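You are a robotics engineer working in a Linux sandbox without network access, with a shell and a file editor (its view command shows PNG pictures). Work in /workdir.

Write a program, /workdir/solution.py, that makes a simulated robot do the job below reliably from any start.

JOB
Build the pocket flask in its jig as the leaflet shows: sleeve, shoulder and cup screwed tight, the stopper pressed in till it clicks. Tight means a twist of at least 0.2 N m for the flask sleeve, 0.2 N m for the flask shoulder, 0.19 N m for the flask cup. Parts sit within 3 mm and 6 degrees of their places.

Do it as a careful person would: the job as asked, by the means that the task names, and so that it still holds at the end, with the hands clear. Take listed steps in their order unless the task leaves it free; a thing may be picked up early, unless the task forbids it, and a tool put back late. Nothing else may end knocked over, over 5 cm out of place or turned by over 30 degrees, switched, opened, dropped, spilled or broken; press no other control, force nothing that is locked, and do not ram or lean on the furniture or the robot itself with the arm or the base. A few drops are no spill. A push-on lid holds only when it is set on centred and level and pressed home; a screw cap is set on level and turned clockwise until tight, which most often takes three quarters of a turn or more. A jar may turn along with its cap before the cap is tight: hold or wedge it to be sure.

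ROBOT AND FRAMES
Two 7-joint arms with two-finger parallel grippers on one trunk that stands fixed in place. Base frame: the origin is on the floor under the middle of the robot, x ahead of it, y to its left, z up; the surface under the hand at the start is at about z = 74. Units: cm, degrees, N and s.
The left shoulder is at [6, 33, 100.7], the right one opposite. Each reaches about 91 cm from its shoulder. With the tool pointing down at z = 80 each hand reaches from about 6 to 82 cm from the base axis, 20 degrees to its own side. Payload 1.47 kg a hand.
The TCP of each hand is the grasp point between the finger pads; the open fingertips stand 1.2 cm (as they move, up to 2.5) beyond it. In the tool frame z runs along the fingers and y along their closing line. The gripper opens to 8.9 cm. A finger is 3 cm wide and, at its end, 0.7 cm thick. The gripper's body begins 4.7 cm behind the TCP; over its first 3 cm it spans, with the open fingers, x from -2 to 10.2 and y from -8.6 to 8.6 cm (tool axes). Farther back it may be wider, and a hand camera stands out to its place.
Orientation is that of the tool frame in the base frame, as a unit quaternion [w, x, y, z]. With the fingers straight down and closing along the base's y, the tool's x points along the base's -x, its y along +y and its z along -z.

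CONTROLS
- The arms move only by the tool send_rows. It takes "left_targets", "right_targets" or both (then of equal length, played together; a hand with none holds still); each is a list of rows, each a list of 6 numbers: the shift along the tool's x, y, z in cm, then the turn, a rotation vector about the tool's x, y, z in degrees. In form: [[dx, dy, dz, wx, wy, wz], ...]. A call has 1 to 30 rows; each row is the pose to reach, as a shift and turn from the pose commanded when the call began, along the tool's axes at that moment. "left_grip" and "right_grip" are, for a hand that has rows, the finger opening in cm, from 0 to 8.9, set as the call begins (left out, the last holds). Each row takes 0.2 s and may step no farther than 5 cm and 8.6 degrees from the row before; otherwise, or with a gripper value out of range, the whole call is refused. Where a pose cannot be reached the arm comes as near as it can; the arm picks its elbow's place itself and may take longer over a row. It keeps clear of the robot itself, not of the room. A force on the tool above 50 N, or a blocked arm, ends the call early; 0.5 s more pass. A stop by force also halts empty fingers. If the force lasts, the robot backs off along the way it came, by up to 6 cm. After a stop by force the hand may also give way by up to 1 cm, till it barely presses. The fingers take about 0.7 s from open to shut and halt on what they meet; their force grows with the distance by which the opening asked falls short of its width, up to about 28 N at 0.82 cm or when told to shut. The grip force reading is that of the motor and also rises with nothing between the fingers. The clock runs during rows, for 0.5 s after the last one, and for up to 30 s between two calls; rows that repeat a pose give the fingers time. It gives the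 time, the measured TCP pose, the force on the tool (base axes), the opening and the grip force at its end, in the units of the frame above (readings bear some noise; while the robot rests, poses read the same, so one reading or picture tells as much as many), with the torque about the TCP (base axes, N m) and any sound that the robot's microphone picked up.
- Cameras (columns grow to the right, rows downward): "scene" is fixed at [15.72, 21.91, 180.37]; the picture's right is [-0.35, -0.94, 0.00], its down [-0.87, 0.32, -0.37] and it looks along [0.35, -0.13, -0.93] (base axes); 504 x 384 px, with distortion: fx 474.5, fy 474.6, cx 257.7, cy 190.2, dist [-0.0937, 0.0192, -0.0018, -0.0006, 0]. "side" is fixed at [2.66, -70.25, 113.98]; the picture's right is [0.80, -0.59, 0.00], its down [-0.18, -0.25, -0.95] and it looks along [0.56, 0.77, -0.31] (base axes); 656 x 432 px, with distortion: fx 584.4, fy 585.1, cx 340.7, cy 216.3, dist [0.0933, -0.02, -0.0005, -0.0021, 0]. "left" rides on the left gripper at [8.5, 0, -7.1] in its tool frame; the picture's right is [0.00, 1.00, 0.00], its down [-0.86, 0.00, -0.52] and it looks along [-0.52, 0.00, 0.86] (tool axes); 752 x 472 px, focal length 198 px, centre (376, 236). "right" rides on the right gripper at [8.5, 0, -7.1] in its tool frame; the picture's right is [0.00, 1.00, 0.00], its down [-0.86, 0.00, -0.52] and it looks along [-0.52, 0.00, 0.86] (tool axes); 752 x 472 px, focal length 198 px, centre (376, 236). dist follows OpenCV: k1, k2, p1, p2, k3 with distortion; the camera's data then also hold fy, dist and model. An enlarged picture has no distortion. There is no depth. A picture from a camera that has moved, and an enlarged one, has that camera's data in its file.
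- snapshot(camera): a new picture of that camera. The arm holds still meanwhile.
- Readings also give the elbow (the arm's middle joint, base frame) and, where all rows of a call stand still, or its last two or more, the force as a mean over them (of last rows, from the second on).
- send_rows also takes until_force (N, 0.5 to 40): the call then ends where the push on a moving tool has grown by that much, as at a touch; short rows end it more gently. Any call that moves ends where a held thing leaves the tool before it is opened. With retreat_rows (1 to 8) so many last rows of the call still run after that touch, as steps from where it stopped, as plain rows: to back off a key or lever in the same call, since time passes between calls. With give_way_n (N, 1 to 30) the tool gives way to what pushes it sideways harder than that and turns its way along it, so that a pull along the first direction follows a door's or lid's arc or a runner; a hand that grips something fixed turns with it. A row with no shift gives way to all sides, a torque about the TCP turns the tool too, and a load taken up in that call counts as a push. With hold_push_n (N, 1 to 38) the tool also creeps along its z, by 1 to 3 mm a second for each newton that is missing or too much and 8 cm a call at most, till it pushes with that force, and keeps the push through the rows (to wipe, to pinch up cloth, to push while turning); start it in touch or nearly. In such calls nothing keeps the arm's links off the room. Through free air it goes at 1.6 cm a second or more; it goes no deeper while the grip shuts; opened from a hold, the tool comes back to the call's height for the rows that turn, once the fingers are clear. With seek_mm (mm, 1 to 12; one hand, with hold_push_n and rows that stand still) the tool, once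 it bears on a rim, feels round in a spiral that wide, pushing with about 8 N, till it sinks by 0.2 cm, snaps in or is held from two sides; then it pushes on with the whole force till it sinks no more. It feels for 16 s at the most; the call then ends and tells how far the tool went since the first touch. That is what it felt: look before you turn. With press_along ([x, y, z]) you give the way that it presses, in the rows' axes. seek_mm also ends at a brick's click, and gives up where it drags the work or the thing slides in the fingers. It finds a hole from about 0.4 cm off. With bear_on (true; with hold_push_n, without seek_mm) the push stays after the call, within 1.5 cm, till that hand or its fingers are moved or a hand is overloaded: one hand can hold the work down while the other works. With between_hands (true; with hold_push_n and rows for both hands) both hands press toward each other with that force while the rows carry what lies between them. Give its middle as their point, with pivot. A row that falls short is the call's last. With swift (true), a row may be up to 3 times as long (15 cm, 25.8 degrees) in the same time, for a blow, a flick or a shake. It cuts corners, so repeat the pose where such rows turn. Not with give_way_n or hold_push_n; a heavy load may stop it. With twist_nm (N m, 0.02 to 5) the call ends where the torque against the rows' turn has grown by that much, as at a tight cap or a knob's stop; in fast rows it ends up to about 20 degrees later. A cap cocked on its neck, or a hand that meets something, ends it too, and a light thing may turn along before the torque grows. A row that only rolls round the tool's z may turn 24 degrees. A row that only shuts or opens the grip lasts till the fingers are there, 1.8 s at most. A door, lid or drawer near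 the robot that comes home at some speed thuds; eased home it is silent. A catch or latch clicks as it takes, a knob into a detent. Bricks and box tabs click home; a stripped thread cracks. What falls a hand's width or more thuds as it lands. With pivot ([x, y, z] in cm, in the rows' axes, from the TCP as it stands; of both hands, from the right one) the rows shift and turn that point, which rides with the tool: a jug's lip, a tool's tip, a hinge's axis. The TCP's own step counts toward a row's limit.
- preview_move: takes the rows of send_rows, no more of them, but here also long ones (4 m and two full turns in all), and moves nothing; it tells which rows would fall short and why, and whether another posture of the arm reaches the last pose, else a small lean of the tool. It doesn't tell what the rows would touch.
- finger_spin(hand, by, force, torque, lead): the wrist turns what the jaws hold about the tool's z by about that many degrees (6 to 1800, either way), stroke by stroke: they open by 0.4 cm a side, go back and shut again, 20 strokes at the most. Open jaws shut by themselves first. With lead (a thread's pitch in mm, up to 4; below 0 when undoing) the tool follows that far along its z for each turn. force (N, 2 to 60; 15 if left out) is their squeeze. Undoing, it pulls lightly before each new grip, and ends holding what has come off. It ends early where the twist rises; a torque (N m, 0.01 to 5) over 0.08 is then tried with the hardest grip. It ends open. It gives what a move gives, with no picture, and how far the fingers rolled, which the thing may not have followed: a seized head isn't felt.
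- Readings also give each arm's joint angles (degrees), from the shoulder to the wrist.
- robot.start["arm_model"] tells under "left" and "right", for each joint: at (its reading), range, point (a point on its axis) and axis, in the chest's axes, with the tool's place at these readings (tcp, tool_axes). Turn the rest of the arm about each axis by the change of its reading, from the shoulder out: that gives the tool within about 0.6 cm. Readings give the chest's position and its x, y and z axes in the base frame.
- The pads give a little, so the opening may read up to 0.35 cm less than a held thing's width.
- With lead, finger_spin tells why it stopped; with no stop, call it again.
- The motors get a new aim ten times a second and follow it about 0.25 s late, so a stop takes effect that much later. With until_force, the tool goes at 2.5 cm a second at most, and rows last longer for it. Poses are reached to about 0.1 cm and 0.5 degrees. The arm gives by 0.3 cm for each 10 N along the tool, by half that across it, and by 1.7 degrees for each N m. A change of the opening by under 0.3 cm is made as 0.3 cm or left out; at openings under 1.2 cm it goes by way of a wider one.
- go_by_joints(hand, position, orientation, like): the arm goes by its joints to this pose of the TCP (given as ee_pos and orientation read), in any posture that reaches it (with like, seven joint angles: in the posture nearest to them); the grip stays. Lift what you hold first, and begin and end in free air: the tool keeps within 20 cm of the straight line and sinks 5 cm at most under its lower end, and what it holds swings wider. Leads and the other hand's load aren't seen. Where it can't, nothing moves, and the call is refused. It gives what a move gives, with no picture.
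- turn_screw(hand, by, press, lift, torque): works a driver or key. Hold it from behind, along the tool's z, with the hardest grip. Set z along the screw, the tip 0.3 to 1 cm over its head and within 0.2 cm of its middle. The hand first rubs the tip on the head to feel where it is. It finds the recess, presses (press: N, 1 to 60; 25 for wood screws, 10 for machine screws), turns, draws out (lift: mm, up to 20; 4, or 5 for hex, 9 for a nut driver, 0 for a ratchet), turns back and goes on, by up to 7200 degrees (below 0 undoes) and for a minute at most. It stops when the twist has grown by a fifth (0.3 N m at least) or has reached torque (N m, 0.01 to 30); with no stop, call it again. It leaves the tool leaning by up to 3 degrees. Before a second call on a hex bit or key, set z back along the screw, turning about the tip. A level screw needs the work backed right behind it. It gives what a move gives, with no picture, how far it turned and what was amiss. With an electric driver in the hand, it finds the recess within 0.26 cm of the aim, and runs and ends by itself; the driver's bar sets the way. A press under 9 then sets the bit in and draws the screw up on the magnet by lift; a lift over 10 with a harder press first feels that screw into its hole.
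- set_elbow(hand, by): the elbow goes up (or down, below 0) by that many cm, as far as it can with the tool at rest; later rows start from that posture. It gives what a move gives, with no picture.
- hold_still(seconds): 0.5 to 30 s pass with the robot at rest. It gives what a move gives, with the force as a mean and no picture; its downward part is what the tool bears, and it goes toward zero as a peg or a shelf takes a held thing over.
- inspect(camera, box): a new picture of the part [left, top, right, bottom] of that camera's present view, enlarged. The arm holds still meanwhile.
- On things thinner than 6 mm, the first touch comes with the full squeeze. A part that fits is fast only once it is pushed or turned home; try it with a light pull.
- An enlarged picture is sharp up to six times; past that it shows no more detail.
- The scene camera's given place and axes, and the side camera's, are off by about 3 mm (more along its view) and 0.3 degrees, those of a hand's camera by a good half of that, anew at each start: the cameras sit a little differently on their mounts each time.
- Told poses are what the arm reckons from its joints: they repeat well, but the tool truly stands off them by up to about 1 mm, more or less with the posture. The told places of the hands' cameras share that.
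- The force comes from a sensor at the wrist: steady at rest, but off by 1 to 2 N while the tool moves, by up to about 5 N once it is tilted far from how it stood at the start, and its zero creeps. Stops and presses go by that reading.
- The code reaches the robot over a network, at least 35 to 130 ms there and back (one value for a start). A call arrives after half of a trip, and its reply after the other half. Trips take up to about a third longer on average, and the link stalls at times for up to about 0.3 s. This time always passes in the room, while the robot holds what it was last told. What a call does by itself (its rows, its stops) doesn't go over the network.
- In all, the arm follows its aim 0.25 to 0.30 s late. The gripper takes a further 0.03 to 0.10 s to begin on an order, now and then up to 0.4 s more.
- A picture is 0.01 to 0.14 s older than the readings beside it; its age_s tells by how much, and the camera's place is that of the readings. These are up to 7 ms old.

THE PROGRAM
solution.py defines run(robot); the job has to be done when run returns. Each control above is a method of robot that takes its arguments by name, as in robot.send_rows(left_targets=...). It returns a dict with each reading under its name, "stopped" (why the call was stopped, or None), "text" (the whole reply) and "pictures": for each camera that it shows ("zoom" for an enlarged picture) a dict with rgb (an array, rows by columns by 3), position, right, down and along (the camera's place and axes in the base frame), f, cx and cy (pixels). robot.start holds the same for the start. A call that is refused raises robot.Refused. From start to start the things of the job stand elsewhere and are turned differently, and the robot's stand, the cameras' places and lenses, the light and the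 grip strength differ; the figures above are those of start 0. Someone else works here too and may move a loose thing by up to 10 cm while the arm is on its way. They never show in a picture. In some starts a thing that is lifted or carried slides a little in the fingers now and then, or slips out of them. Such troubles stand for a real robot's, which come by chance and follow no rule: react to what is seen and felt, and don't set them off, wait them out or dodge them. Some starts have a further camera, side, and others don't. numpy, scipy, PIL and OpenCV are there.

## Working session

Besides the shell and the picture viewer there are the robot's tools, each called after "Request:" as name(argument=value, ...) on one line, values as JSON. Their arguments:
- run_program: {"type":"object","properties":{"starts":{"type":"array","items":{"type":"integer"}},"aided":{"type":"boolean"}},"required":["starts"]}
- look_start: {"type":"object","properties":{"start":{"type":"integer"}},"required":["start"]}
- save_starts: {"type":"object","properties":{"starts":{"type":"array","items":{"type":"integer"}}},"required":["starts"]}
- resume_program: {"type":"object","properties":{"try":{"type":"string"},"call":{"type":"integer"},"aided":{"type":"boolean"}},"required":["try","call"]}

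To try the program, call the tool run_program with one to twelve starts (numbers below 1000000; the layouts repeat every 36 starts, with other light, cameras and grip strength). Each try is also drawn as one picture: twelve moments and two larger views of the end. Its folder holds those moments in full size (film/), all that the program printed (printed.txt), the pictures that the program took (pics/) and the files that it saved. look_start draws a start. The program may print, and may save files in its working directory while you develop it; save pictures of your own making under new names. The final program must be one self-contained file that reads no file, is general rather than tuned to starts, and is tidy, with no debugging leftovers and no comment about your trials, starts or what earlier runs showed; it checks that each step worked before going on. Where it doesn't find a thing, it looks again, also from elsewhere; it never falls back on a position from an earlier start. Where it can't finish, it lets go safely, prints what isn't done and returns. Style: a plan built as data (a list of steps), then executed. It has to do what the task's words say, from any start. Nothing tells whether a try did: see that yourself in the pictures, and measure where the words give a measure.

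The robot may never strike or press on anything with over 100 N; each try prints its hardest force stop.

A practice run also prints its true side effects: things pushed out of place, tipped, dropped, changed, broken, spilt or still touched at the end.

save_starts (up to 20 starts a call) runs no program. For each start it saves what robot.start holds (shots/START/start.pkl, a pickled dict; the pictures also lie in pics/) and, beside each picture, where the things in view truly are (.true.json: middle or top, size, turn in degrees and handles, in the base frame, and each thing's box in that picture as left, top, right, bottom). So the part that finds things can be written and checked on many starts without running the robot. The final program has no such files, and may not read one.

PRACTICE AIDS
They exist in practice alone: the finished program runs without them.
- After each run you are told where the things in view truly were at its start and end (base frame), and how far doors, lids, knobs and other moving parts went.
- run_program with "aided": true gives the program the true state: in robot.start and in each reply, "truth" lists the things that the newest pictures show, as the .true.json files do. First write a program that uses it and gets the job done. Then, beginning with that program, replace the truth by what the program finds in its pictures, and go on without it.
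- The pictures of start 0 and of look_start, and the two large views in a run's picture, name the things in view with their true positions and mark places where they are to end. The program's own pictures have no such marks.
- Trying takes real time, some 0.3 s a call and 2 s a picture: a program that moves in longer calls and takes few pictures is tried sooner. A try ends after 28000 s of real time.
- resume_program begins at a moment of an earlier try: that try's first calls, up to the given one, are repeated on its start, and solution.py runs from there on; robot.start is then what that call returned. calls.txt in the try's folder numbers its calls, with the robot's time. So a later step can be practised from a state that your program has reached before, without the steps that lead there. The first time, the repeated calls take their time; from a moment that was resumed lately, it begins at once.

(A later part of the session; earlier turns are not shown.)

```bash
cd /workdir; cat src/g_ways.py
```

```text
# ---------------------------------------------------------------- choosing how to take and set a part

SIGHT = 5.5                 # how far the hand stands aside so that its camera sees what is under it
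NEVER = 100.0               # the cost of a stance that cannot be taken


@dataclass(eq=False)
class Step:
    part: Shape
    mark: Shape             # what it is centred on
    seat: float             # height of its underside over the bench when it is home
    hold: float             # height on it at which the fingers take it
    twist: float = 0.0      # it is screwed on this tight
    pressed: bool = False   # it is pressed in till it clicks
    early: float = 0.0      # it is let go, or meets its thread, this far above its seat
    soft: bool = False      # it squashes in the grip and slides out at a touch
    wall: float = 0.0       # it is taken by its wall, so that it stays round; the fingers then stand this far apart
    slack: float = 0.27     # how far above its seat it may seem to be and still count as home
    way_round: float = None  # heading of its x axis, where that matters

    @property
    def width(self):
        return self.wall or 2 * self.part.radius

    @property
    def offset(self):
        """How far the middle between the fingers lies from the part's axis."""
        return self.part.radius - self.width / 2

    def stance(self, pose, yaw, lean):
        """Where the hand stands to hold the part at this pose; lean is its tilt when the part is upright."""
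        toward_camera = turn(yaw * Z) @ -X
        stance = Stance(np.zeros(3), yaw, wrap(lean + np.degrees(np.arctan2(-pose.axis @ toward_camera, pose.axis[2]))))
        if self.part.long:
            height, beyond = self.hold, 1.2
        else:
            height, beyond = self.hold + 1.1 * abs(np.sin(np.radians(lean))), 0.0
        return stance.shifted(pose([0, 0, height]) + stance.pose.R @ [0, self.offset, beyond - tip_reach(self.width)])


@dataclass
class Way:
    """One way to carry a part from where it is to a goal."""
    cost: float
    arm: Arm = None
    lean: float = 0.0
    pick_yaw: float = 0.0
    put_yaw: float = 0.0
    goal: Pose = None


def yaws_for(pose, lean):
    """The yaws at which the fingers close across the part's axis."""
    return np.array([heading(pose.axis) + 180 * (lean > 0)]) if lies(pose) else np.arange(0, 360, 10.0)


def aside(stance):
    """The stance, moved so that the camera is nearer to being over where the fingers were."""
    return stance.shifted(turn(stance.yaw * Z) @ X * SIGHT)


def stance_costs(bench, arm, stances, opening, skip, lift):
    """What it costs to work at each of these stances and to rise from it by lift."""
    room = bench.room([stance.pose for stance in stances], hand_balls(opening), skip)
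    strain = np.array([max(arm.strain(Stance(stance.p + rise * Z, stance.yaw, share * stance.tilt))
                           for rise, share in [(0, 1), (lift, 1)] + [(lift, 0.5)] * int(abs(stance.tilt) > 45))
                       for stance in stances])
    return 6 * np.maximum(1.3 - room, 0) ** 2 + 2 * strain ** 2 + NEVER * ((room < 0.1) | (strain >= 1))


def choose_way(bench, arms, step, goals, skip=(), lift=5.0):
    """The best way to bring the part to one of the goals; it costs NEVER if there is none."""
    pose, best = bench.things[step.part], Way(NEVER)
    if lies(pose):
        leans = [sign * lean for sign in (1, -1) for lean in range(45, 121, 10)]
    else:
        leans = [wrap(tilt + 180 * (pose.axis[2] < 0)) for tilt in
                 ((0, 8, -8, 15, -15, 22, -22, 30) if pose.axis[2] > 0 else (35, -35, 45, -45))]
    for arm, lean in product(arms, leans):
        yaws = yaws_for(pose, lean)
        picks = [step.stance(pose, yaw, lean) for yaw in yaws]
        if not bench.within(arm, picks[0].p):
            continue
        rate = 0.02 if lies(pose) else 0.08
        beside = bench.stack if bench.on_jig(step.part) else [step.part]
        first = stance_costs(bench, arm, picks, step.width + 1.6, beside, 5) + rate * abs(picks[0].tilt)
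        first += 0.01 * np.linalg.norm(pose.p - arm.shoulder)
        if step.way_round is not None:
            first += NEVER * (np.abs(wrap(yaws - heading(pose.R[:, 0]), 180)) > 35)
        for goal in goals:
            put_yaws = yaws_for(goal, lean)
            puts = [step.stance(goal, yaw, lean) for yaw in put_yaws]
            if first.min() >= best.cost or not -70 < puts[0].tilt < 86 or not bench.within(arm, puts[0].p):
                continue
            second = stance_costs(bench, arm, puts, step.width + 1, [step.part, *skip], lift) + rate * abs(puts[0].tilt)
            turned = wrap(put_yaws - yaws[:, None])
            costs = first[:, None] + second + 0.002 * np.abs(turned)
            if step.way_round is not None:
                costs += NEVER * (np.abs(wrap(turned + heading(pose.R[:, 0]) - step.way_round)) > 5)
            i, j = np.unravel_index(costs.argmin(), costs.shape)
            if costs[i, j] < best.cost:
                best = Way(costs[i, j], arm, lean, yaws[i], put_yaws[j], goal)
    return best


def way_home(bench, arms, step):
    goal = Pose(bench.things[JIG]([0, 0, step.seat]))
    return choose_way(bench, arms, step, [goal], bench.stack, bench.top + 1.7 - goal.p[2])


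def easiest(bench, arms, stances, opening, skip=(), extra=0.0):
    """The cost, the arm and the stance that are the least trouble."""
    costs = np.array([stance_costs(bench, arm, stances, opening, skip, 0) + extra
                      + NEVER * (not bench.within(arm, stances[0].p)) for arm in arms])
    i, j = np.unravel_index(costs.argmin(), costs.shape)
    return costs[i, j], arms[i], stances[j]


def easiest_view(bench, arms, point, side=None):
    """The same for a look at a point from above, with the camera toward the given side of it."""
    views = list(product(range(0, 360, 15), (0, -15), (7, 11)))
    extra = np.array([abs(tilt) / 15 + (above - 7) / 4 + (side is not None and (wrap(yaw + 180 - heading(side)) / 20) ** 2)
                      for yaw, tilt, above in views])
    return easiest(bench, arms, [Stance(point + above * Z, yaw, tilt) for yaw, tilt, above in views], 8.9, extra=extra)


def free_spots(bench, arms, part, here, radius):
    """A few bare places near here, within easy reach, where a part may be put that takes up this radius."""
    jig = bench.things[JIG].p
    places = jig + grid((X, 19, 2), (Y, 42, 2))
    free = np.min([shape.distance(pose.inverse(places + Z)) for shape, pose in bench.things.items() if shape is not part]
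                  + [bench.from_plates(places[None])[0], np.linalg.norm(places - jig, axis=1) - 11,
                     bench.wall - 10 - places[:, 1]], axis=0)
    reach = np.min([np.linalg.norm((places - arm.shoulder)[:, :2], axis=1) for arm in arms], axis=0)
    cost = (np.maximum(radius + 3 - free, 0) + 0.03 * np.linalg.norm(places - here, axis=1)
            + 0.3 * np.maximum(np.abs(reach - 50) - 7, 0) + NEVER * (free < radius + 0.7))
    spots = []
    for k in np.argsort(cost):
        if len(spots) < 5 and all(np.linalg.norm(places[k] - spot) > 7 for spot in spots):
            spots.append(places[k])
    return spots


def laid(part, spot, axes):
    return Pose(spot + part.radius * Z - axes[:, 2] * part.height / 2, axes)


def way_to_right(bench, arms, step):
    """A way to stand a part up on the bench, else to lay it so that it can be stood up next."""
    part, here = step.part, step.part.middle(bench.things[step.part])
    way = choose_way(bench, arms, step, [Pose(spot) for spot in free_spots(bench, arms, part, here, part.radius)])
    if way.cost < 5:
        return way
    goals = []
    for spot in free_spots(bench, arms, part, here, np.hypot(part.radius, part.height / 2)):
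        arm = min(arms, key=lambda arm: np.linalg.norm(arm.shoulder - spot))
        goals.append(laid(part, spot, turn((heading(spot - arm.shoulder) - 55 * arm.sign) * Z) @ turn(90 * Y)))
    other = choose_way(bench, arms, step, goals)
    return other if other.cost + 3 < way.cost else way


def way_aside(bench, later, arms, step):
    """A way to move a part now, if it would be much harder to take where it is once the bench is as later."""
    part, direct = step.part, way_home(later, arms, step)
    if direct.cost < 4:
        return Way(NEVER)
    goals = [Pose(spot, upright(bench.things[part]))
             for spot in free_spots(bench, arms, part, bench.things[part].p, part.radius)]
    way = choose_way(bench, arms, step, [goal for goal in goals if way_home(later.having({part: goal}), arms, step).cost < 4])
    return way if way.cost + 2 < direct.cost else Way(NEVER)


def way_back(bench, arm, step, pose):
    """A way to set a part that is held at this pose down on the bench, upright or lying as it is."""
    part, now, ways = step.part, arm.stance, []
    lean = now.tilt - step.stance(pose, now.yaw, 0).tilt
    for spot in free_spots(bench, [arm], part, pose.p, np.hypot(part.radius, part.height / 2 * lies(pose))):
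        goal = laid(part, spot, turn(heading(pose.axis) * Z) @ turn(90 * Y)) if lies(pose) else Pose(spot)
        cost, _, stance = easiest(bench, [arm], [step.stance(goal, yaw, lean) for yaw in yaws_for(goal, lean)], step.width + 1.2)
        ways.append(Way(cost, arm, lean, now.yaw, stance.yaw, goal))
    return min(ways, key=lambda way: way.cost)
```

```bash
cd /workdir; sed -n 1,250p src/h_work.py
```

```text
# ---------------------------------------------------------------- the work

PITCH = 3.5                 # of the threads, mm
SQUEEZE = 0.9               # by how much less than a part's width the fingers shut
LEAST_TWIST = 0.3           # what has to do if the fingers slip before a part's own twist is reached
TRIES = 8


class Builder:
    def __init__(self, robot):
        self.robot = robot
        self.arms = [Arm(robot, "left"), Arm(robot, "right")]
        self.bench = Bench()
        self.trusted = False    # whether the loose parts are thought to be where the bench has them
        self.surveys = 0
        self.doubted = []       # parts and the places at which a close look did not find them
        self.built = []         # the parts that are home
        self.holder = None      # the arm that holds a part
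        self.load = None        # that part's step
        self.grasp = None       # its pose in the tool frame

    @property
    def jig(self):
        return self.bench.things[JIG]

    @property
    def held(self):
        return self.holder.pose @ self.grasp

    def stack(self, without=None):
        return [(shape, self.bench.things[shape]) for shape in [JIG] + self.built if shape is not without]

    # -------- getting about

    def travel(self, arm, goal, opening=None):
        """Goes up, across and down by feel to a stance, no higher over the things between than it takes."""
        balls = hand_balls(max(opening or 0, arm.opening))
        if arm is self.holder:
            balls = np.r_[balls, load_balls(self.load.part, self.grasp)]

        def room(stances, doubt=0):
            return self.bench.room([stance.pose for stance in stances], balls, doubt=doubt).min()

        start, goal, routes = arm.stance, arm.unwound(goal), []
        limit = max(STRETCH - 1, *(np.linalg.norm(arm.posture(end.pose)[0]) for end in (start, goal)))
        at_ends = min(1.5, room([start, goal]) - 0.1)
        between = min(1.5, room([start.at_height(125), goal.at_height(125)]) - 0.1)
        for height in max(start.p[2], goal.p[2]) + np.arange(0, 40, 1.5):
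            stops = [start.at_height(height), goal.at_height(height)]
            if max(abs(start.tilt), abs(goal.tilt)) > 20 and abs(goal.yaw - start.yaw) > 30:
                stops[1:1] = [Stance(stop.p, stop.yaw) for stop in stops]   # it turns with the fingers down
            up, across, down = ([arm.drawn_in(stance, limit) for stance in leg] for leg in
                                (arm.line(stops[0]), arm.line(*stops[1:], start=stops[0]), arm.line(goal, start=stops[-1])))
            lack = max(at_ends - room(up + down), 0) + max(between - room(across, doubt=10), 0)
            routes.append((lack, up + across, down if height > goal.p[2] + 0.1 else []))
            if not lack or height > 120:
                break
        lack, over, down = min(routes, key=lambda route: route[0])
        arm.follow(over, opening, ease=True, **({"until_force": 5} if lack else {}))
        arm.follow(down, until_force=5)

    def park(self, arm):
        y = max(arm.sign * self.bench.middle + 33, 27) * arm.sign
        stance = Stance(np.array([46, y, 103.0]), 180 - 90 * arm.sign)
        if np.linalg.norm(arm.pose.p - stance.p) > 1:
            self.travel(arm, stance)

    def go(self, arm, stance, opening):
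        """Brings one hand to a stance, with the other one out of its way."""
        for other in self.arms:
            if other is not arm:
                self.park(other)
        self.travel(arm, stance, opening)

    # -------- looking round

    def look_round(self):
        """Pictures of the whole bench from above, half of them by each hand, from other places each time."""
        shift, pictures = (0, 3, -3)[self.surveys % 3], []
        self.surveys += 1
        for arm, (outer, inner) in zip(self.arms, ((28, 4), (-26, 0))):
            for x, y in ((42, outer), (54, outer), (66, outer), (66, inner), (54, inner), (42, inner)):
                stance = Stance(np.array([x + shift, y - arm.sign * abs(shift), 101.0]), 180 + 90 * arm.sign, 31)
                self.go(arm, arm.drawn_in(stance, STRETCH - 1), 8.9)
                pictures.append(arm.look())
        return pictures

    def survey(self, wanted):
        """Finds the loose parts, and makes sure of the two that may stand in the hand's way."""
        known = {shape: pose for shape, pose in self.bench.things.items() if shape in FIXTURES + self.built}
        self.bench = read_bench(self.look_round(), known, wanted, self.doubted)
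        self.arms[0].outermost = self.bench.wall - 13.5
        for part in (LINER, SLEEVE, wanted):
            if part not in self.bench.things:
                raise Trouble(f"the {part.name} does not show")
        if SLEEVE not in self.built:
            self.sight_sleeve()
        if LINER not in self.built:
            pose = self.bench.things[LINER]
            _, arm, stance = easiest_view(self.bench, self.arms, np.r_[LINER.middle(pose)[:2], LINER.top(pose)])
            self.go(arm, stance, 8.9)
            self.sight_loose(arm, LINER)
        self.trusted = True

    def doubt(self, part):
        self.doubted.append((part, part.middle(self.bench.things[part])))
        return Trouble(f"the {part.name} is not where it was seen")

    def sight_sleeve(self):
        """Tells the sleeve's top from its bottom by the thread that shows inside."""
        pose = self.bench.things[SLEEVE]
        ends = [(easiest_view(self.bench, self.arms, end([0, 0, SLEEVE.height]), end.axis if lies(end) else None), end)
                for end in (pose, SLEEVE.flipped(pose)) if end.axis[2] > -0.7]
        for (cost, arm, stance), end in sorted(ends, key=lambda entry: entry[0][0]):
            if cost >= NEVER:
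                break
            self.go(arm, stance, 8.9)
            picture = arm.look(end([0, 0, SLEEVE.height]), 4.5)
            guess, _ = search(picture, SLEEVE_END, end, grid((X, 1.2, 0.1), (Y, 1.2, 0.1)), span(4, 2)[:, None] * Z)
            fit = refine([picture], SLEEVE_END, guess, [X, Y, 0.1 * Z], [3 * Z])
            _, thread = search(picture, SLEEVE_THREAD, fit.pose, grid((fit.pose.axis, 0.3, 0.02)), step=0.05)
            self.note("end", round(cost, 1), round(fit.match, 2), round(thread, 2))
            if fit.match > 0.45 and abs(thread - 0.24) > 0.07:
                self.bench.things[SLEEVE] = end if thread > 0.24 else SLEEVE.flipped(end)
                return
        raise self.doubt(SLEEVE)

    def calibrate(self, arm):
        """Looks at the jig from two opposite sides, which tells its place and how the camera sits."""
        fits, axes = [], []
        for side in (90, 270):
            stance = Stance(self.jig([0, 0, 11]), heading(self.jig.p - arm.shoulder) + side)
            self.go(arm, arm.drawn_in(stance, STRETCH - 1), 7)
            picture = arm.look(self.jig([0, 0, 2]), 5)
            guess, _ = search(picture, JIG, self.jig, grid((X, 1.0, 0.1), (Y, 1.0, 0.1)), span(6, 2)[:, None] * Z)
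            fits.append(refine([picture], JIG, guess, [X, Y, Z], [3 * Z]))
            axes.append(picture.tool.R)
        if min(fit.match for fit in fits) < 0.6:
            del self.bench.things[JIG]
            raise Trouble("the jig does not show clearly")
        answer = np.linalg.lstsq(np.vstack([np.c_[X, Y, -R] for R in axes]),
                                 np.concatenate([fit.pose.p - BENCH * Z for fit in fits]), rcond=None)[0]
        arm.mount = arm.mount + answer[2:]
        arm.axis = np.r_[answer[:2], BENCH]
        self.bench.things[JIG] = Pose(arm.axis, fits[-1].pose.R)

    # -------- taking a part

    def sight_loose(self, arm, part):
        """Measures a part's place from close by."""
        pose = self.bench.things[part]
        picture = arm.look(part.middle(pose), np.hypot(part.radius, part.height / 2) + 1.5)
        others, level = self.bench.near(part.middle(pose), without=part), [(X, 1.2, 0.1), (Y, 1.2, 0.1)]
        if lies(pose):
            side = np.cross(pose.axis, Z)
            guess, _ = search(picture, part, pose, grid(*level, (Z, 0.4, 0.4)), grid((Z, 6, 2), (side, 5, 5)), others=others)
            fit = refine([picture], part, guess, [X, Y, 0.2 * Z], [3 * Z, side], others)
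        else:
            guess, _ = search(picture, part, pose, grid(*level), grid((Z, 6 * (part is RING), 2)), others=others)
            fit = refine([picture], part, guess, [X, Y], [3 * Z], others)
            if fit.match < 0.55:
                fit = find_askew(picture, part, pose, others)
        if fit.match < 0.55:
            raise self.doubt(part)
        self.bench.things[part] = fit.pose

    def pick(self, step, way):
        arm, part, pose = way.arm, step.part, self.bench.things[step.part]
        top, yaw, on_jig = part.top(pose), way.pick_yaw, self.bench.on_jig(part)
        self.note("way", part.name, way.arm.side, np.array([way.cost, way.lean, way.pick_yaw, way.put_yaw]), way.goal.p)
        self.go(arm, step.stance(pose, yaw, way.lean).at_height(top + 4.5), step.width + 1.6)
        if not on_jig:
            self.sight_loose(arm, part)
            pose = self.bench.things[part]
        stance = step.stance(pose, yaw + wrap(heading(pose.axis) - yaw, 180) * lies(pose), way.lean)
        arm.move(stance.at_height(top + 3))
        if arm.feel(stance.p, force=4, step=0.45) and arm.pose.p[2] > stance.p[2] + 0.2:
            raise Trouble("the fingers met something beside it")
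        self.grasp = arm.pose.inverse @ pose
        self.grasp = self.grasp.shifted(-(self.grasp([0, 0, step.hold])[1] + step.offset) * Y)
        arm.grip(step.width - SQUEEZE)
        self.note("grip", arm.opening, arm.read("grip_force"), arm.force)
        if abs(arm.opening - step.width) > 0.4 and not step.soft:
            arm.grip(step.width + 1.2)
            raise Trouble("the fingers do not hold it as meant")
        if on_jig and step.twist:
            arm.call("finger_spin", by=-720, force=25, lead=-PITCH)
        self.holder, self.load, arm.heard = arm, step, ""
        del self.bench.things[part]
        arm.move(arm.stance.shifted(3 * Z), step=1.0)

    def sight_held(self):
        """Measures how the part sits in the fingers, in which it may have slid."""
        arm, step, part, pose = self.holder, self.load, self.load.part, self.held
        picture = arm.look(part.middle(pose), np.hypot(part.radius, part.height / 2) + 1)
        across = arm.pose.R[:, 1]
        ahead = np.cross(across, pose.axis)
        squash = np.eye(3) - np.outer(across, across) * step.soft * (1 - (arm.opening + 0.05) / step.width)
        pose = Pose(pose.p, squash @ pose.R)
        turns = [3 * pose.axis] * (step.way_round is not None)
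        fit = refine([picture], part, pose, [0.05 * ahead, 0.1 * across, 0.02 * pose.axis], turns)
        if fit.match < 0.7:
            guess, _ = search(picture, part, pose.shifted(-0.4 * pose.axis), grid((ahead, 1.0, 0.1), (pose.axis, 1.2, 0.1)),
                              span(18, 3)[:, None] * across)
            slid = refine([picture], part, guess, [ahead, 0.1 * across, pose.axis], [5 * across] + turns)
            fit = slid if slid.match > max(0.5, fit.match + 0.15) else fit
        if fit.match < 0.35:
            raise Trouble("it does not show between the fingers")
        pose = Pose(fit.pose.p, Rotation.from_matrix(np.linalg.solve(squash, fit.pose.R)).as_matrix())
        if part is FOOT:
            guess, _ = search(picture, FOOT_HEXAGON, pose, grid((Z, 0.15, 0.05)), span(30, 1)[:, None] * pose.axis, 0.05)
            pose = Pose(pose.p, refine([picture], FOOT_HEXAGON, guess, 0.1 * np.eye(3), [3 * pose.axis], reach=0.08).pose.R)
        self.grasp = arm.pose.inverse @ pose

    def let_go(self):
        """Opens the fingers and draws them clear of the part."""
        arm, step, pose = self.holder, self.load, self.held
        arm.grip(step.width + 1.2)
        self.holder, self.bench.things[step.part] = None, pose
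        if abs(arm.stance.tilt) > 35:
            arm.move(arm.stance.shifted(2 * Z - 4 * arm.aim.axis), step=2)
        else:
            arm.move(arm.drawn_in(arm.stance.at_height(step.part.top(pose) + 4.5), STRETCH + 0.3), step=1.5)

    def level(self, place, turn_by=0.0):
        """The stance in which the held part stands upright at this place."""
        now = self.holder.stance
        lean = np.degrees(np.arcsin(self.held.axis @ turn(now.yaw * Z) @ -X))
        stance = Stance(np.zeros(3), now.yaw + turn_by, now.tilt + lean)
        return stance.shifted(place - stance.pose.R @ self.grasp.p)

    def put_down(self, way):
        """Sets the held part on the bench at the way's goal."""
        arm, step, goal = way.arm, self.load, way.goal
        stance = step.stance(goal, way.put_yaw, way.lean)
        self.travel(arm, stance.shifted(4 * Z))
        with suppress(Trouble):
            self.sight_held()
        if not lies(goal):
            stance = self.level(goal.p)
        arm.move(stance.shifted(3 * Z), step=1.5)
        arm.feel(stance.p - (0 if step.soft else 0.6) * Z, step=0.2)
        self.let_go()
        self.bench.things[step.part] = Pose(goal.p, goal.R if lies(goal) else upright(self.bench.things[step.part]))

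    def set_right(self, step):
        """Stands a part up that lies on its side or on its head."""
        if step.wall:
            step = replace(step, wall=0.0, soft=True)
        for _ in range(3):
```

```bash
cd /workdir; sed -n 251,480p src/h_work.py; cat dev/spy.py dev/hooks.py dev/e8.py
```

```text
            if self.bench.things[step.part].axis[2] > 0.7:
                return
            way = way_to_right(self.bench, self.arms, step)
            if not way.arm:
                break
            self.pick(step, way)
            self.put_down(way)
        raise Trouble("there is no way to stand it up")

    def bring_within_reach(self, steps):
        """Moves aside those parts that would be hard to take once the ones before them stand on the jig."""
        for k, step in enumerate(steps):
            if step.part in self.bench.things and self.bench.things[step.part].axis[2] > 0.7:
                later = self.bench.having({before.part: Pose(self.jig([0, 0, before.seat])) for before in steps[:k]})
                way = way_aside(self.bench, later, self.arms, step)
                if way.arm:
                    self.pick(step, way)
                    self.put_down(way)

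    # -------- fitting a part

    def sight_mark(self):
        """Where the holding hand's camera, standing as it does, sees the axis that the part has to go on."""
        arm, mark = self.holder, self.load.mark
        pose = Pose(np.r_[arm.axis[:2], self.bench.things[mark].p[2]], self.bench.things[mark].R)
        picture = arm.look(pose([0, 0, mark.height]), mark.radius + 1)
        others = self.stack(mark) + [(self.load.part, self.held)]
        guess, _ = search(picture, mark, pose, grid((X, 0.25, 0.05), (Y, 0.25, 0.05)), step=0.05, others=others)
        fit = refine([picture], mark, guess, [0.2 * X, 0.2 * Y], others=others, reach=0.08)
        return (fit.pose.p if fit.match > 0.45 else arm.axis)[:2]

    def lower(self, axis, lowest, force):
        """Lets the held part down along the axis until it meets this force or is at the lowest height."""
        arm = self.holder
        for height in [*np.arange(self.held.p[2] - 4, lowest + 1.5, -4.0), lowest]:
            if arm.feel(np.r_[axis, height] - arm.pose.R @ self.grasp.p, force, step=0.2 if height == lowest else 0.3):
                return

    def seat(self, step, way):
        """Brings the held part over the jig and lowers it onto its seat, feeling for the way in if it bears on a rim."""
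        arm, part, top, rest = way.arm, step.part, self.bench.top, BENCH + step.seat + step.early
        over = step.stance(Pose(np.r_[arm.axis[:2], top + 1.7]), way.put_yaw, way.lean)
        for _ in range(3):
            self.travel(arm, arm.drawn_in(aside(over), STRETCH))
            self.sight_held()
            axis = self.sight_mark()
            facing = heading(self.held.R[:, 0])
            turn_by = (wrap(heading(self.jig.R[:, 0]) - facing, 60) if part is FOOT
                       else 0 if step.way_round is None else wrap(step.way_round - facing))
            stance = self.level(np.r_[axis, top + 0.6], turn_by)
            arm.move(stance.shifted(1.1 * Z), stance, step=1.5)
            lowest = rest if part is SPRING or step.soft else rest - 0.4
            self.lower(axis, lowest, force=3)
            self.note("put", self.held.p - arm.axis, arm.force)
            if self.held.p[2] > rest + 0.2 and not step.soft:
                self.lower(axis, lowest, force=9)
                self.note("firm", self.held.p - arm.axis, arm.force)
            if self.held.p[2] > rest + 0.25 and not step.soft:
                arm.bear(8, rows=5, seek_mm=3)
                self.note("seek", self.held.p - arm.axis, arm.force, arm.reading["stopped"])
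            if self.held.p[2] < rest + 0.3 or step.soft:
                return
            arm.move(arm.stance.shifted((top + 1.7 - self.held.p[2]) * Z), step=1.0)
        raise Trouble("it does not go down to its seat")

    def press(self):
        arm = self.holder
        for force in (24, 30, 36):
            arm.bear(force, rows=10)
            self.note("press", force, self.held.p - arm.axis, arm.force, arm.heard)
            if "click" in arm.heard or "snap" in arm.heard:
                return
        self.let_go()
        raise Trouble("it does not click")

    def screw(self, step):
        """Turns the part until it is tight, with a fresh, upright grip if the hand leans."""
        arm, pose = self.holder, Pose(self.jig([0, 0, step.seat + step.early]))
        if abs(arm.stance.tilt) > 2.5:
            self.let_go()
            _, arm, stance = easiest(self.bench, self.arms, [step.stance(pose, yaw, 0) for yaw in yaws_for(pose, 0)],
                                     step.width + 1.6, self.bench.stack)
            stance = stance.shifted(arm.axis - self.jig.p)
            self.go(arm, arm.drawn_in(stance.at_height(self.bench.top + 3), STRETCH + 0.3), step.width + 1.6)
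            arm.feel(stance.p, force=4, step=0.45)
            self.holder, self.grasp = arm, arm.pose.inverse @ pose
        rolled = 0
        for twist in (step.twist, step.twist, LEAST_TWIST, LEAST_TWIST):
            arm.call("finger_spin", by=720, force=25, torque=twist, lead=PITCH)
            rolled += arm.reading["fingers rolled"]
            self.note("spin", self.held.p - arm.axis, rolled, arm.reading["stopped"], arm.force, arm.reading.get("heard"))
            if "twist" in str(arm.reading["stopped"]) and rolled > 400:
                return
        self.let_go()
        raise Trouble("it does not screw down")

    def sight_on_jig(self, step, arm=None):
        """The part's pose on the jig, counted from its home, or None; the arm, if given, stands ready to look."""
        part, others = step.part, self.stack()
        for side in ([None] if arm else []) + [Y, -Y]:
            if side is not None:
                point = self.jig([0, 0, max(step.seat + part.height, self.bench.top - BENCH)])
                _, arm, stance = easiest_view(self.bench, self.arms, point, side)
                self.go(arm, stance, 8.9)
            home = Pose(arm.axis + step.seat * Z, turn((step.way_round or 0) * Z))
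            picture = arm.look(home([0, 0, part.height]), part.radius + 2)
            shifts = grid((X, 0.3, 0.05), (Y, 0.3, 0.05), (Z, 0.45, 0.15)) + 0.3 * Z
            guess, _ = search(picture, part, home, shifts, step=0.05, others=others)
            fit = refine([picture], part, guess, [X, Y, Z], [5 * X, 5 * Y, 3 * Z], others)
            if fit.match < 0.75:
                askew = find_askew(picture, part, home.shifted(0.6 * Z), others)
                fit = askew if askew.match > fit.match + 0.1 else fit
            off = part.middle(fit.pose) - part.middle(home)
            self.note("check", off, round(angle_between(fit.pose.axis, Z), 1), round(fit.match, 2))
            if fit.match > 0.6 and off[2] > -0.3:
                return Pose(off, fit.pose.R)
        return None

    def check(self, step, arm):
        """Makes sure by eye that the part is home; if not, notes where on the jig it lies."""
        found = self.sight_on_jig(step, arm)
        self.peek(step, "after")
        home, fastened = self.jig([0, 0, step.seat]), step.twist or step.pressed
        if not found and not fastened:
            del self.bench.things[step.part]
            raise Trouble("it does not show on the jig")
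        if found and (found.p[2] > step.slack or np.hypot(*found.p[:2]) > 0.35 or angle_between(found.axis, Z) > 4.5):
            self.bench.things[step.part] = Pose(home + found.p, upright(found))
            raise Trouble("it sits askew")
        self.bench.things[step.part] = Pose(home, turn((step.way_round or 0) * Z))

    # -------- the steps

    def fit(self, steps):
        """One try at the first of these steps, from wherever its part is now."""
        step = steps[0]
        if not self.bench.on_jig(step.part):
            if not self.trusted or step.part not in self.bench.things:
                self.survey(step.part)
            for arm in self.arms[::-1]:
                if arm.axis is None:
                    self.calibrate(arm)
            self.set_right(step)
            self.bring_within_reach(steps if step.part.long else steps[:1])
        way = way_home(self.bench, self.arms, step)
        if not way.arm:
            raise Trouble("there is no way to take it")
        self.pick(step, way)
        self.seat(step, way)
        if step.pressed:
            self.press()
        if step.twist:
            self.screw(step)
        arm = self.holder
        self.let_go()
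        self.check(step, arm)
        self.built.append(step.part)

    def free_hands(self):
        """Sets down what a hand still holds."""
        arm, step = self.holder, self.load
        if arm and (step.soft or arm.opening > step.width - 0.6):
            self.put_down(way_back(self.bench, arm, step, self.held))
        self.holder = None

    def recover(self, step):
        """After a trouble: frees the hands, and looks whether a part that was lost lies on the jig."""
        lost = self.load is step and (self.holder or step.part not in self.bench.things)
        self.free_hands()
        found = lost and self.sight_on_jig(step)
        if found:
            self.bench.things[step.part] = Pose(self.jig([0, 0, step.seat]) + found.p, upright(found))
        self.trusted = self.trusted and self.bench.on_jig(step.part)

    def build(self, plan):
        """Works through the plan; returns the steps that could not be done."""
        for k, step in enumerate(plan):
            for attempt in range(TRIES):
                try:
                    if attempt:
                        self.recover(step)
                    self.fit(plan[k:])
                    print(f"{step.part.name}: done")
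                    break
                except Trouble as trouble:
                    print(f"{step.part.name}: {trouble}")
                    self.note("TROUBLE", step.part.name, trouble)
            else:
                return plan[k:]
        return []

    def stand_back(self):
        """Leaves the hands empty and clear of the work."""
        for _ in range(2):
            with suppress(Trouble):
                self.free_hands()
                for arm in self.arms:
                    self.park(arm)


PLAN = [
    Step(FOOT, JIG, seat=1.2, hold=1.1),
    Step(SPRING, FOOT, seat=2.8, hold=1.0, early=0.65, slack=0.6),
    Step(CUSHION, FOOT, seat=4.0, hold=1.1, wall=0.75),
    Step(LINER, CUSHION, seat=4.85, hold=8.4),
    Step(SPACER, LINER, seat=14.7, hold=0.2),
    Step(SLEEVE, JIG, seat=3.4, hold=11.4, early=0.55, twist=0.5),
    Step(SEAL, SLEEVE, seat=16.75, hold=0.2, early=0.05, soft=True),
    Step(SHOULDER, SLEEVE, seat=16.1, hold=0.85, early=0.55, twist=0.5),
    Step(RING, SHOULDER, seat=17.9, hold=0.1, way_round=-90),
    Step(STOPPER, SHOULDER, seat=18.9, hold=1.4, early=0.1, pressed=True),
    Step(BEAKER, RING, seat=19.45, hold=1.0),
    Step(CUP, RING, seat=18.5, hold=0.9, early=0.55, twist=0.4),
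]


def run(robot):
    builder = Builder(robot)
    left = builder.build(PLAN)
    builder.stand_back()
    print("Not done: " + ", ".join(step.part.name for step in left) if left else "The flask is built.")
import pickle, time
np.set_printoptions(precision=3,suppress=True,linewidth=220)
def log(*a):
    with open('log.txt','a') as f: print(*a,file=f)
class Spy:
    def __init__(s,robot):
        s._r=robot; s.Refused=robot.Refused; s.start=robot.start; s.n=0; s.k=0; s.truth={}
        s._keep('start',{},robot.start)
    def _keep(s,name,k,r):
        d={a:b for a,b in r.items() if a!='pictures'}
        d['pictures']={c:{a:b for a,b in p.items() if a!='rgb'} for c,p in r.get('pictures',{}).items()}
        for t in r.get('truth') or []: s.truth[t['name']]=t
        with open('trace.pkl','ab') as f: pickle.dump((s.n,name,k,d),f)
    def __getattr__(s,name):
        def call(**k):
            r=getattr(s._r,name)(**k); s.n+=1; s._keep(name,k,r); return r
        return call
from PIL import Image
_refine=refine; _kept=[0]; _spy=[None]
def refine(pictures,shape,pose,slides,pivots=(),others=(),reach=0.14):
    f=_refine(pictures,shape,pose,slides,pivots,others,reach)
    import sys; who=sys._getframe(1).f_code.co_name
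    if _spy[0] is not None and who!='_quiet' and not who.startswith(('find','<','survey','verify')):
        pic=pictures[0]; _kept[0]+=1; nm='k%03d_%03d_%s_%s'%(_kept[0],_spy[0].n,shape.name.replace(' ','_').replace("'",''),who)
        log('    fit',nm,'moved',f.pose.p-pose.p,'tilt %.1f yaw %.1f match %.2f'%(angle_between(f.pose.axis,pose.axis),heading(f.pose.R[:,0]),f.match))
        N=[(a.name,b.p,b.R) for a,b in [(shape,f.pose)]+list(others)]
        pickle.dump((pic.rgb if not getattr(pic,'_saved',None) else pic._saved,{k:(v if k!='tool' else (v.p,v.R)) for k,v in pic.__dict__.items() if k not in('rgb','_slopes')},N),open(nm+'.pkl','wb'))
        if not getattr(pic,'_saved',None): pic._saved=nm+'.pkl'
    return f
def _note(s,*a): log(' [%d %.0fs]'%(s.robot.n,max(x.reading['time_s'] for x in s.arms)),*a)
Builder.note=_note
def _peek(s,step,tag):
    if not s.robot.truth: return
    S=step.part; c=s.jig([0,0,step.seat+S.height/2]); rad=max(4,S.height/2+2)
    sc=s.robot.start['pictures'].get('side')
    if sc is None: s.robot.snapshot(camera='scene')
    else:
        d=c-sc['position']; z=d@sc['along']; x=d@sc['right']/z; y=d@sc['down']/z; r2=x*x+y*y; k=1+sc['dist'][0]*r2+sc['dist'][1]*r2*r2
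        u=sc['cx']+sc['f']*x*k; v=sc['cy']+sc['f']*y*k; hh=max(36,sc['f']*rad/z); W,H=sc['rgb'].shape[1::-1]; hw=hh*W/H
        u=np.clip(u,hw,W-hw); v=np.clip(v,hh,H-hh)
        z=s.robot.inspect(camera='side',box=[int(u-hw),int(v-hh),int(u+hw),int(v+hh)])['pictures']['zoom']
        Image.fromarray(z['rgb']).save('side_%03d_%s_%s.png'%(s.robot.n,S.name.split()[-1],tag))
    t=s.robot.truth[S.name if S is not LINER else 'slim glass liner']
    s.note('TRUTH',tag,S.name,t['centre'],t['yaw'],'tilt',t['tilt'],t['foot_top_z'])
Builder.peek=_peek
def tpose(S,t):
    c=np.array(t['centre'])
    if S is RING: return Pose(np.r_[c[:2]+[0,1.05],75.95],turn(t['yaw']*Z))
    if t['tilt']>45:
        R=turn(t['yaw']*Z)@turn(90*Y); return Pose(np.r_[c[:2],74+S.radius]-R[:,2]*S.height/2,R)
    return Pose(np.r_[c[:2],t['foot_top_z'][0]],turn((t['yaw']+30*(S is FOOT))*Z))
def true_bench(T,J=None):
    T['glass liner']=T['slim glass liner']
    if J is None: J=np.r_[np.array(T['carrying ring']['centre'][:2])+[-6.05,24.6],74]
    th={JIG:Pose(J),STAND:Pose(J+[5,16.3,0])}
    for st in PLAN: th[st.part]=tpose(st.part,T[st.part.name])
    m=np.ones(CELLS.shape[:2],np.uint8); d=CELLS-J
    for x0,x1,y0,y1 in((-5.7,5.7,-5.7,5.7),(1,9,12.3,20.3),(2,10,-30,-12),(-95,-24,-95,95)): m[(d[...,0]>x0)&(d[...,0]<x1)&(d[...,1]>y0)&(d[...,1]<y1)]=0
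    f=(ndimage.distance_transform_edt(m)*CELL).astype(np.float32)
    return Bench(th,J[1]+54,J[1]-49,J[0]+21,f)
def keep(name,pics,extra=None):
    pickle.dump(([{k:(v if k!='tool' else (v.p,v.R)) for k,v in p.__dict__.items() if k!='_slopes'} for p in pics],extra),open(name+'.pkl','wb'))
survey_note=lambda c,things:_found.append('%s %.2f'%(c.shape.name.split()[-1][:5],c.scores.max()))
_found=[]; _read=read_bench
def read_bench(pics,known,wanted=None,doubted=()):
    keep('survey%03d'%_spy[0].n,pics,dict(_spy[0].truth)); _found.clear(); b=_read(pics,known,wanted,doubted); J=b.things[JIG].p
    log('SURVEY',J[:2],'wall %.1f rack %.1f leaflet %.1f'%(b.wall-J[1],b.rack-J[1],b.leaflet-J[0]),*_found)
    log('   ',*['%s%s%s'%(S.name.split()[-1][:5],S.middle(p).round(1),'' if p.axis[2]>.7 else p.axis.round(1)) for S,p in b.things.items() if S in PARTS and S not in known])
    return b
_run=run
def run(robot):
    _spy[0]=Spy(robot); _run(_spy[0]); log('END')
```

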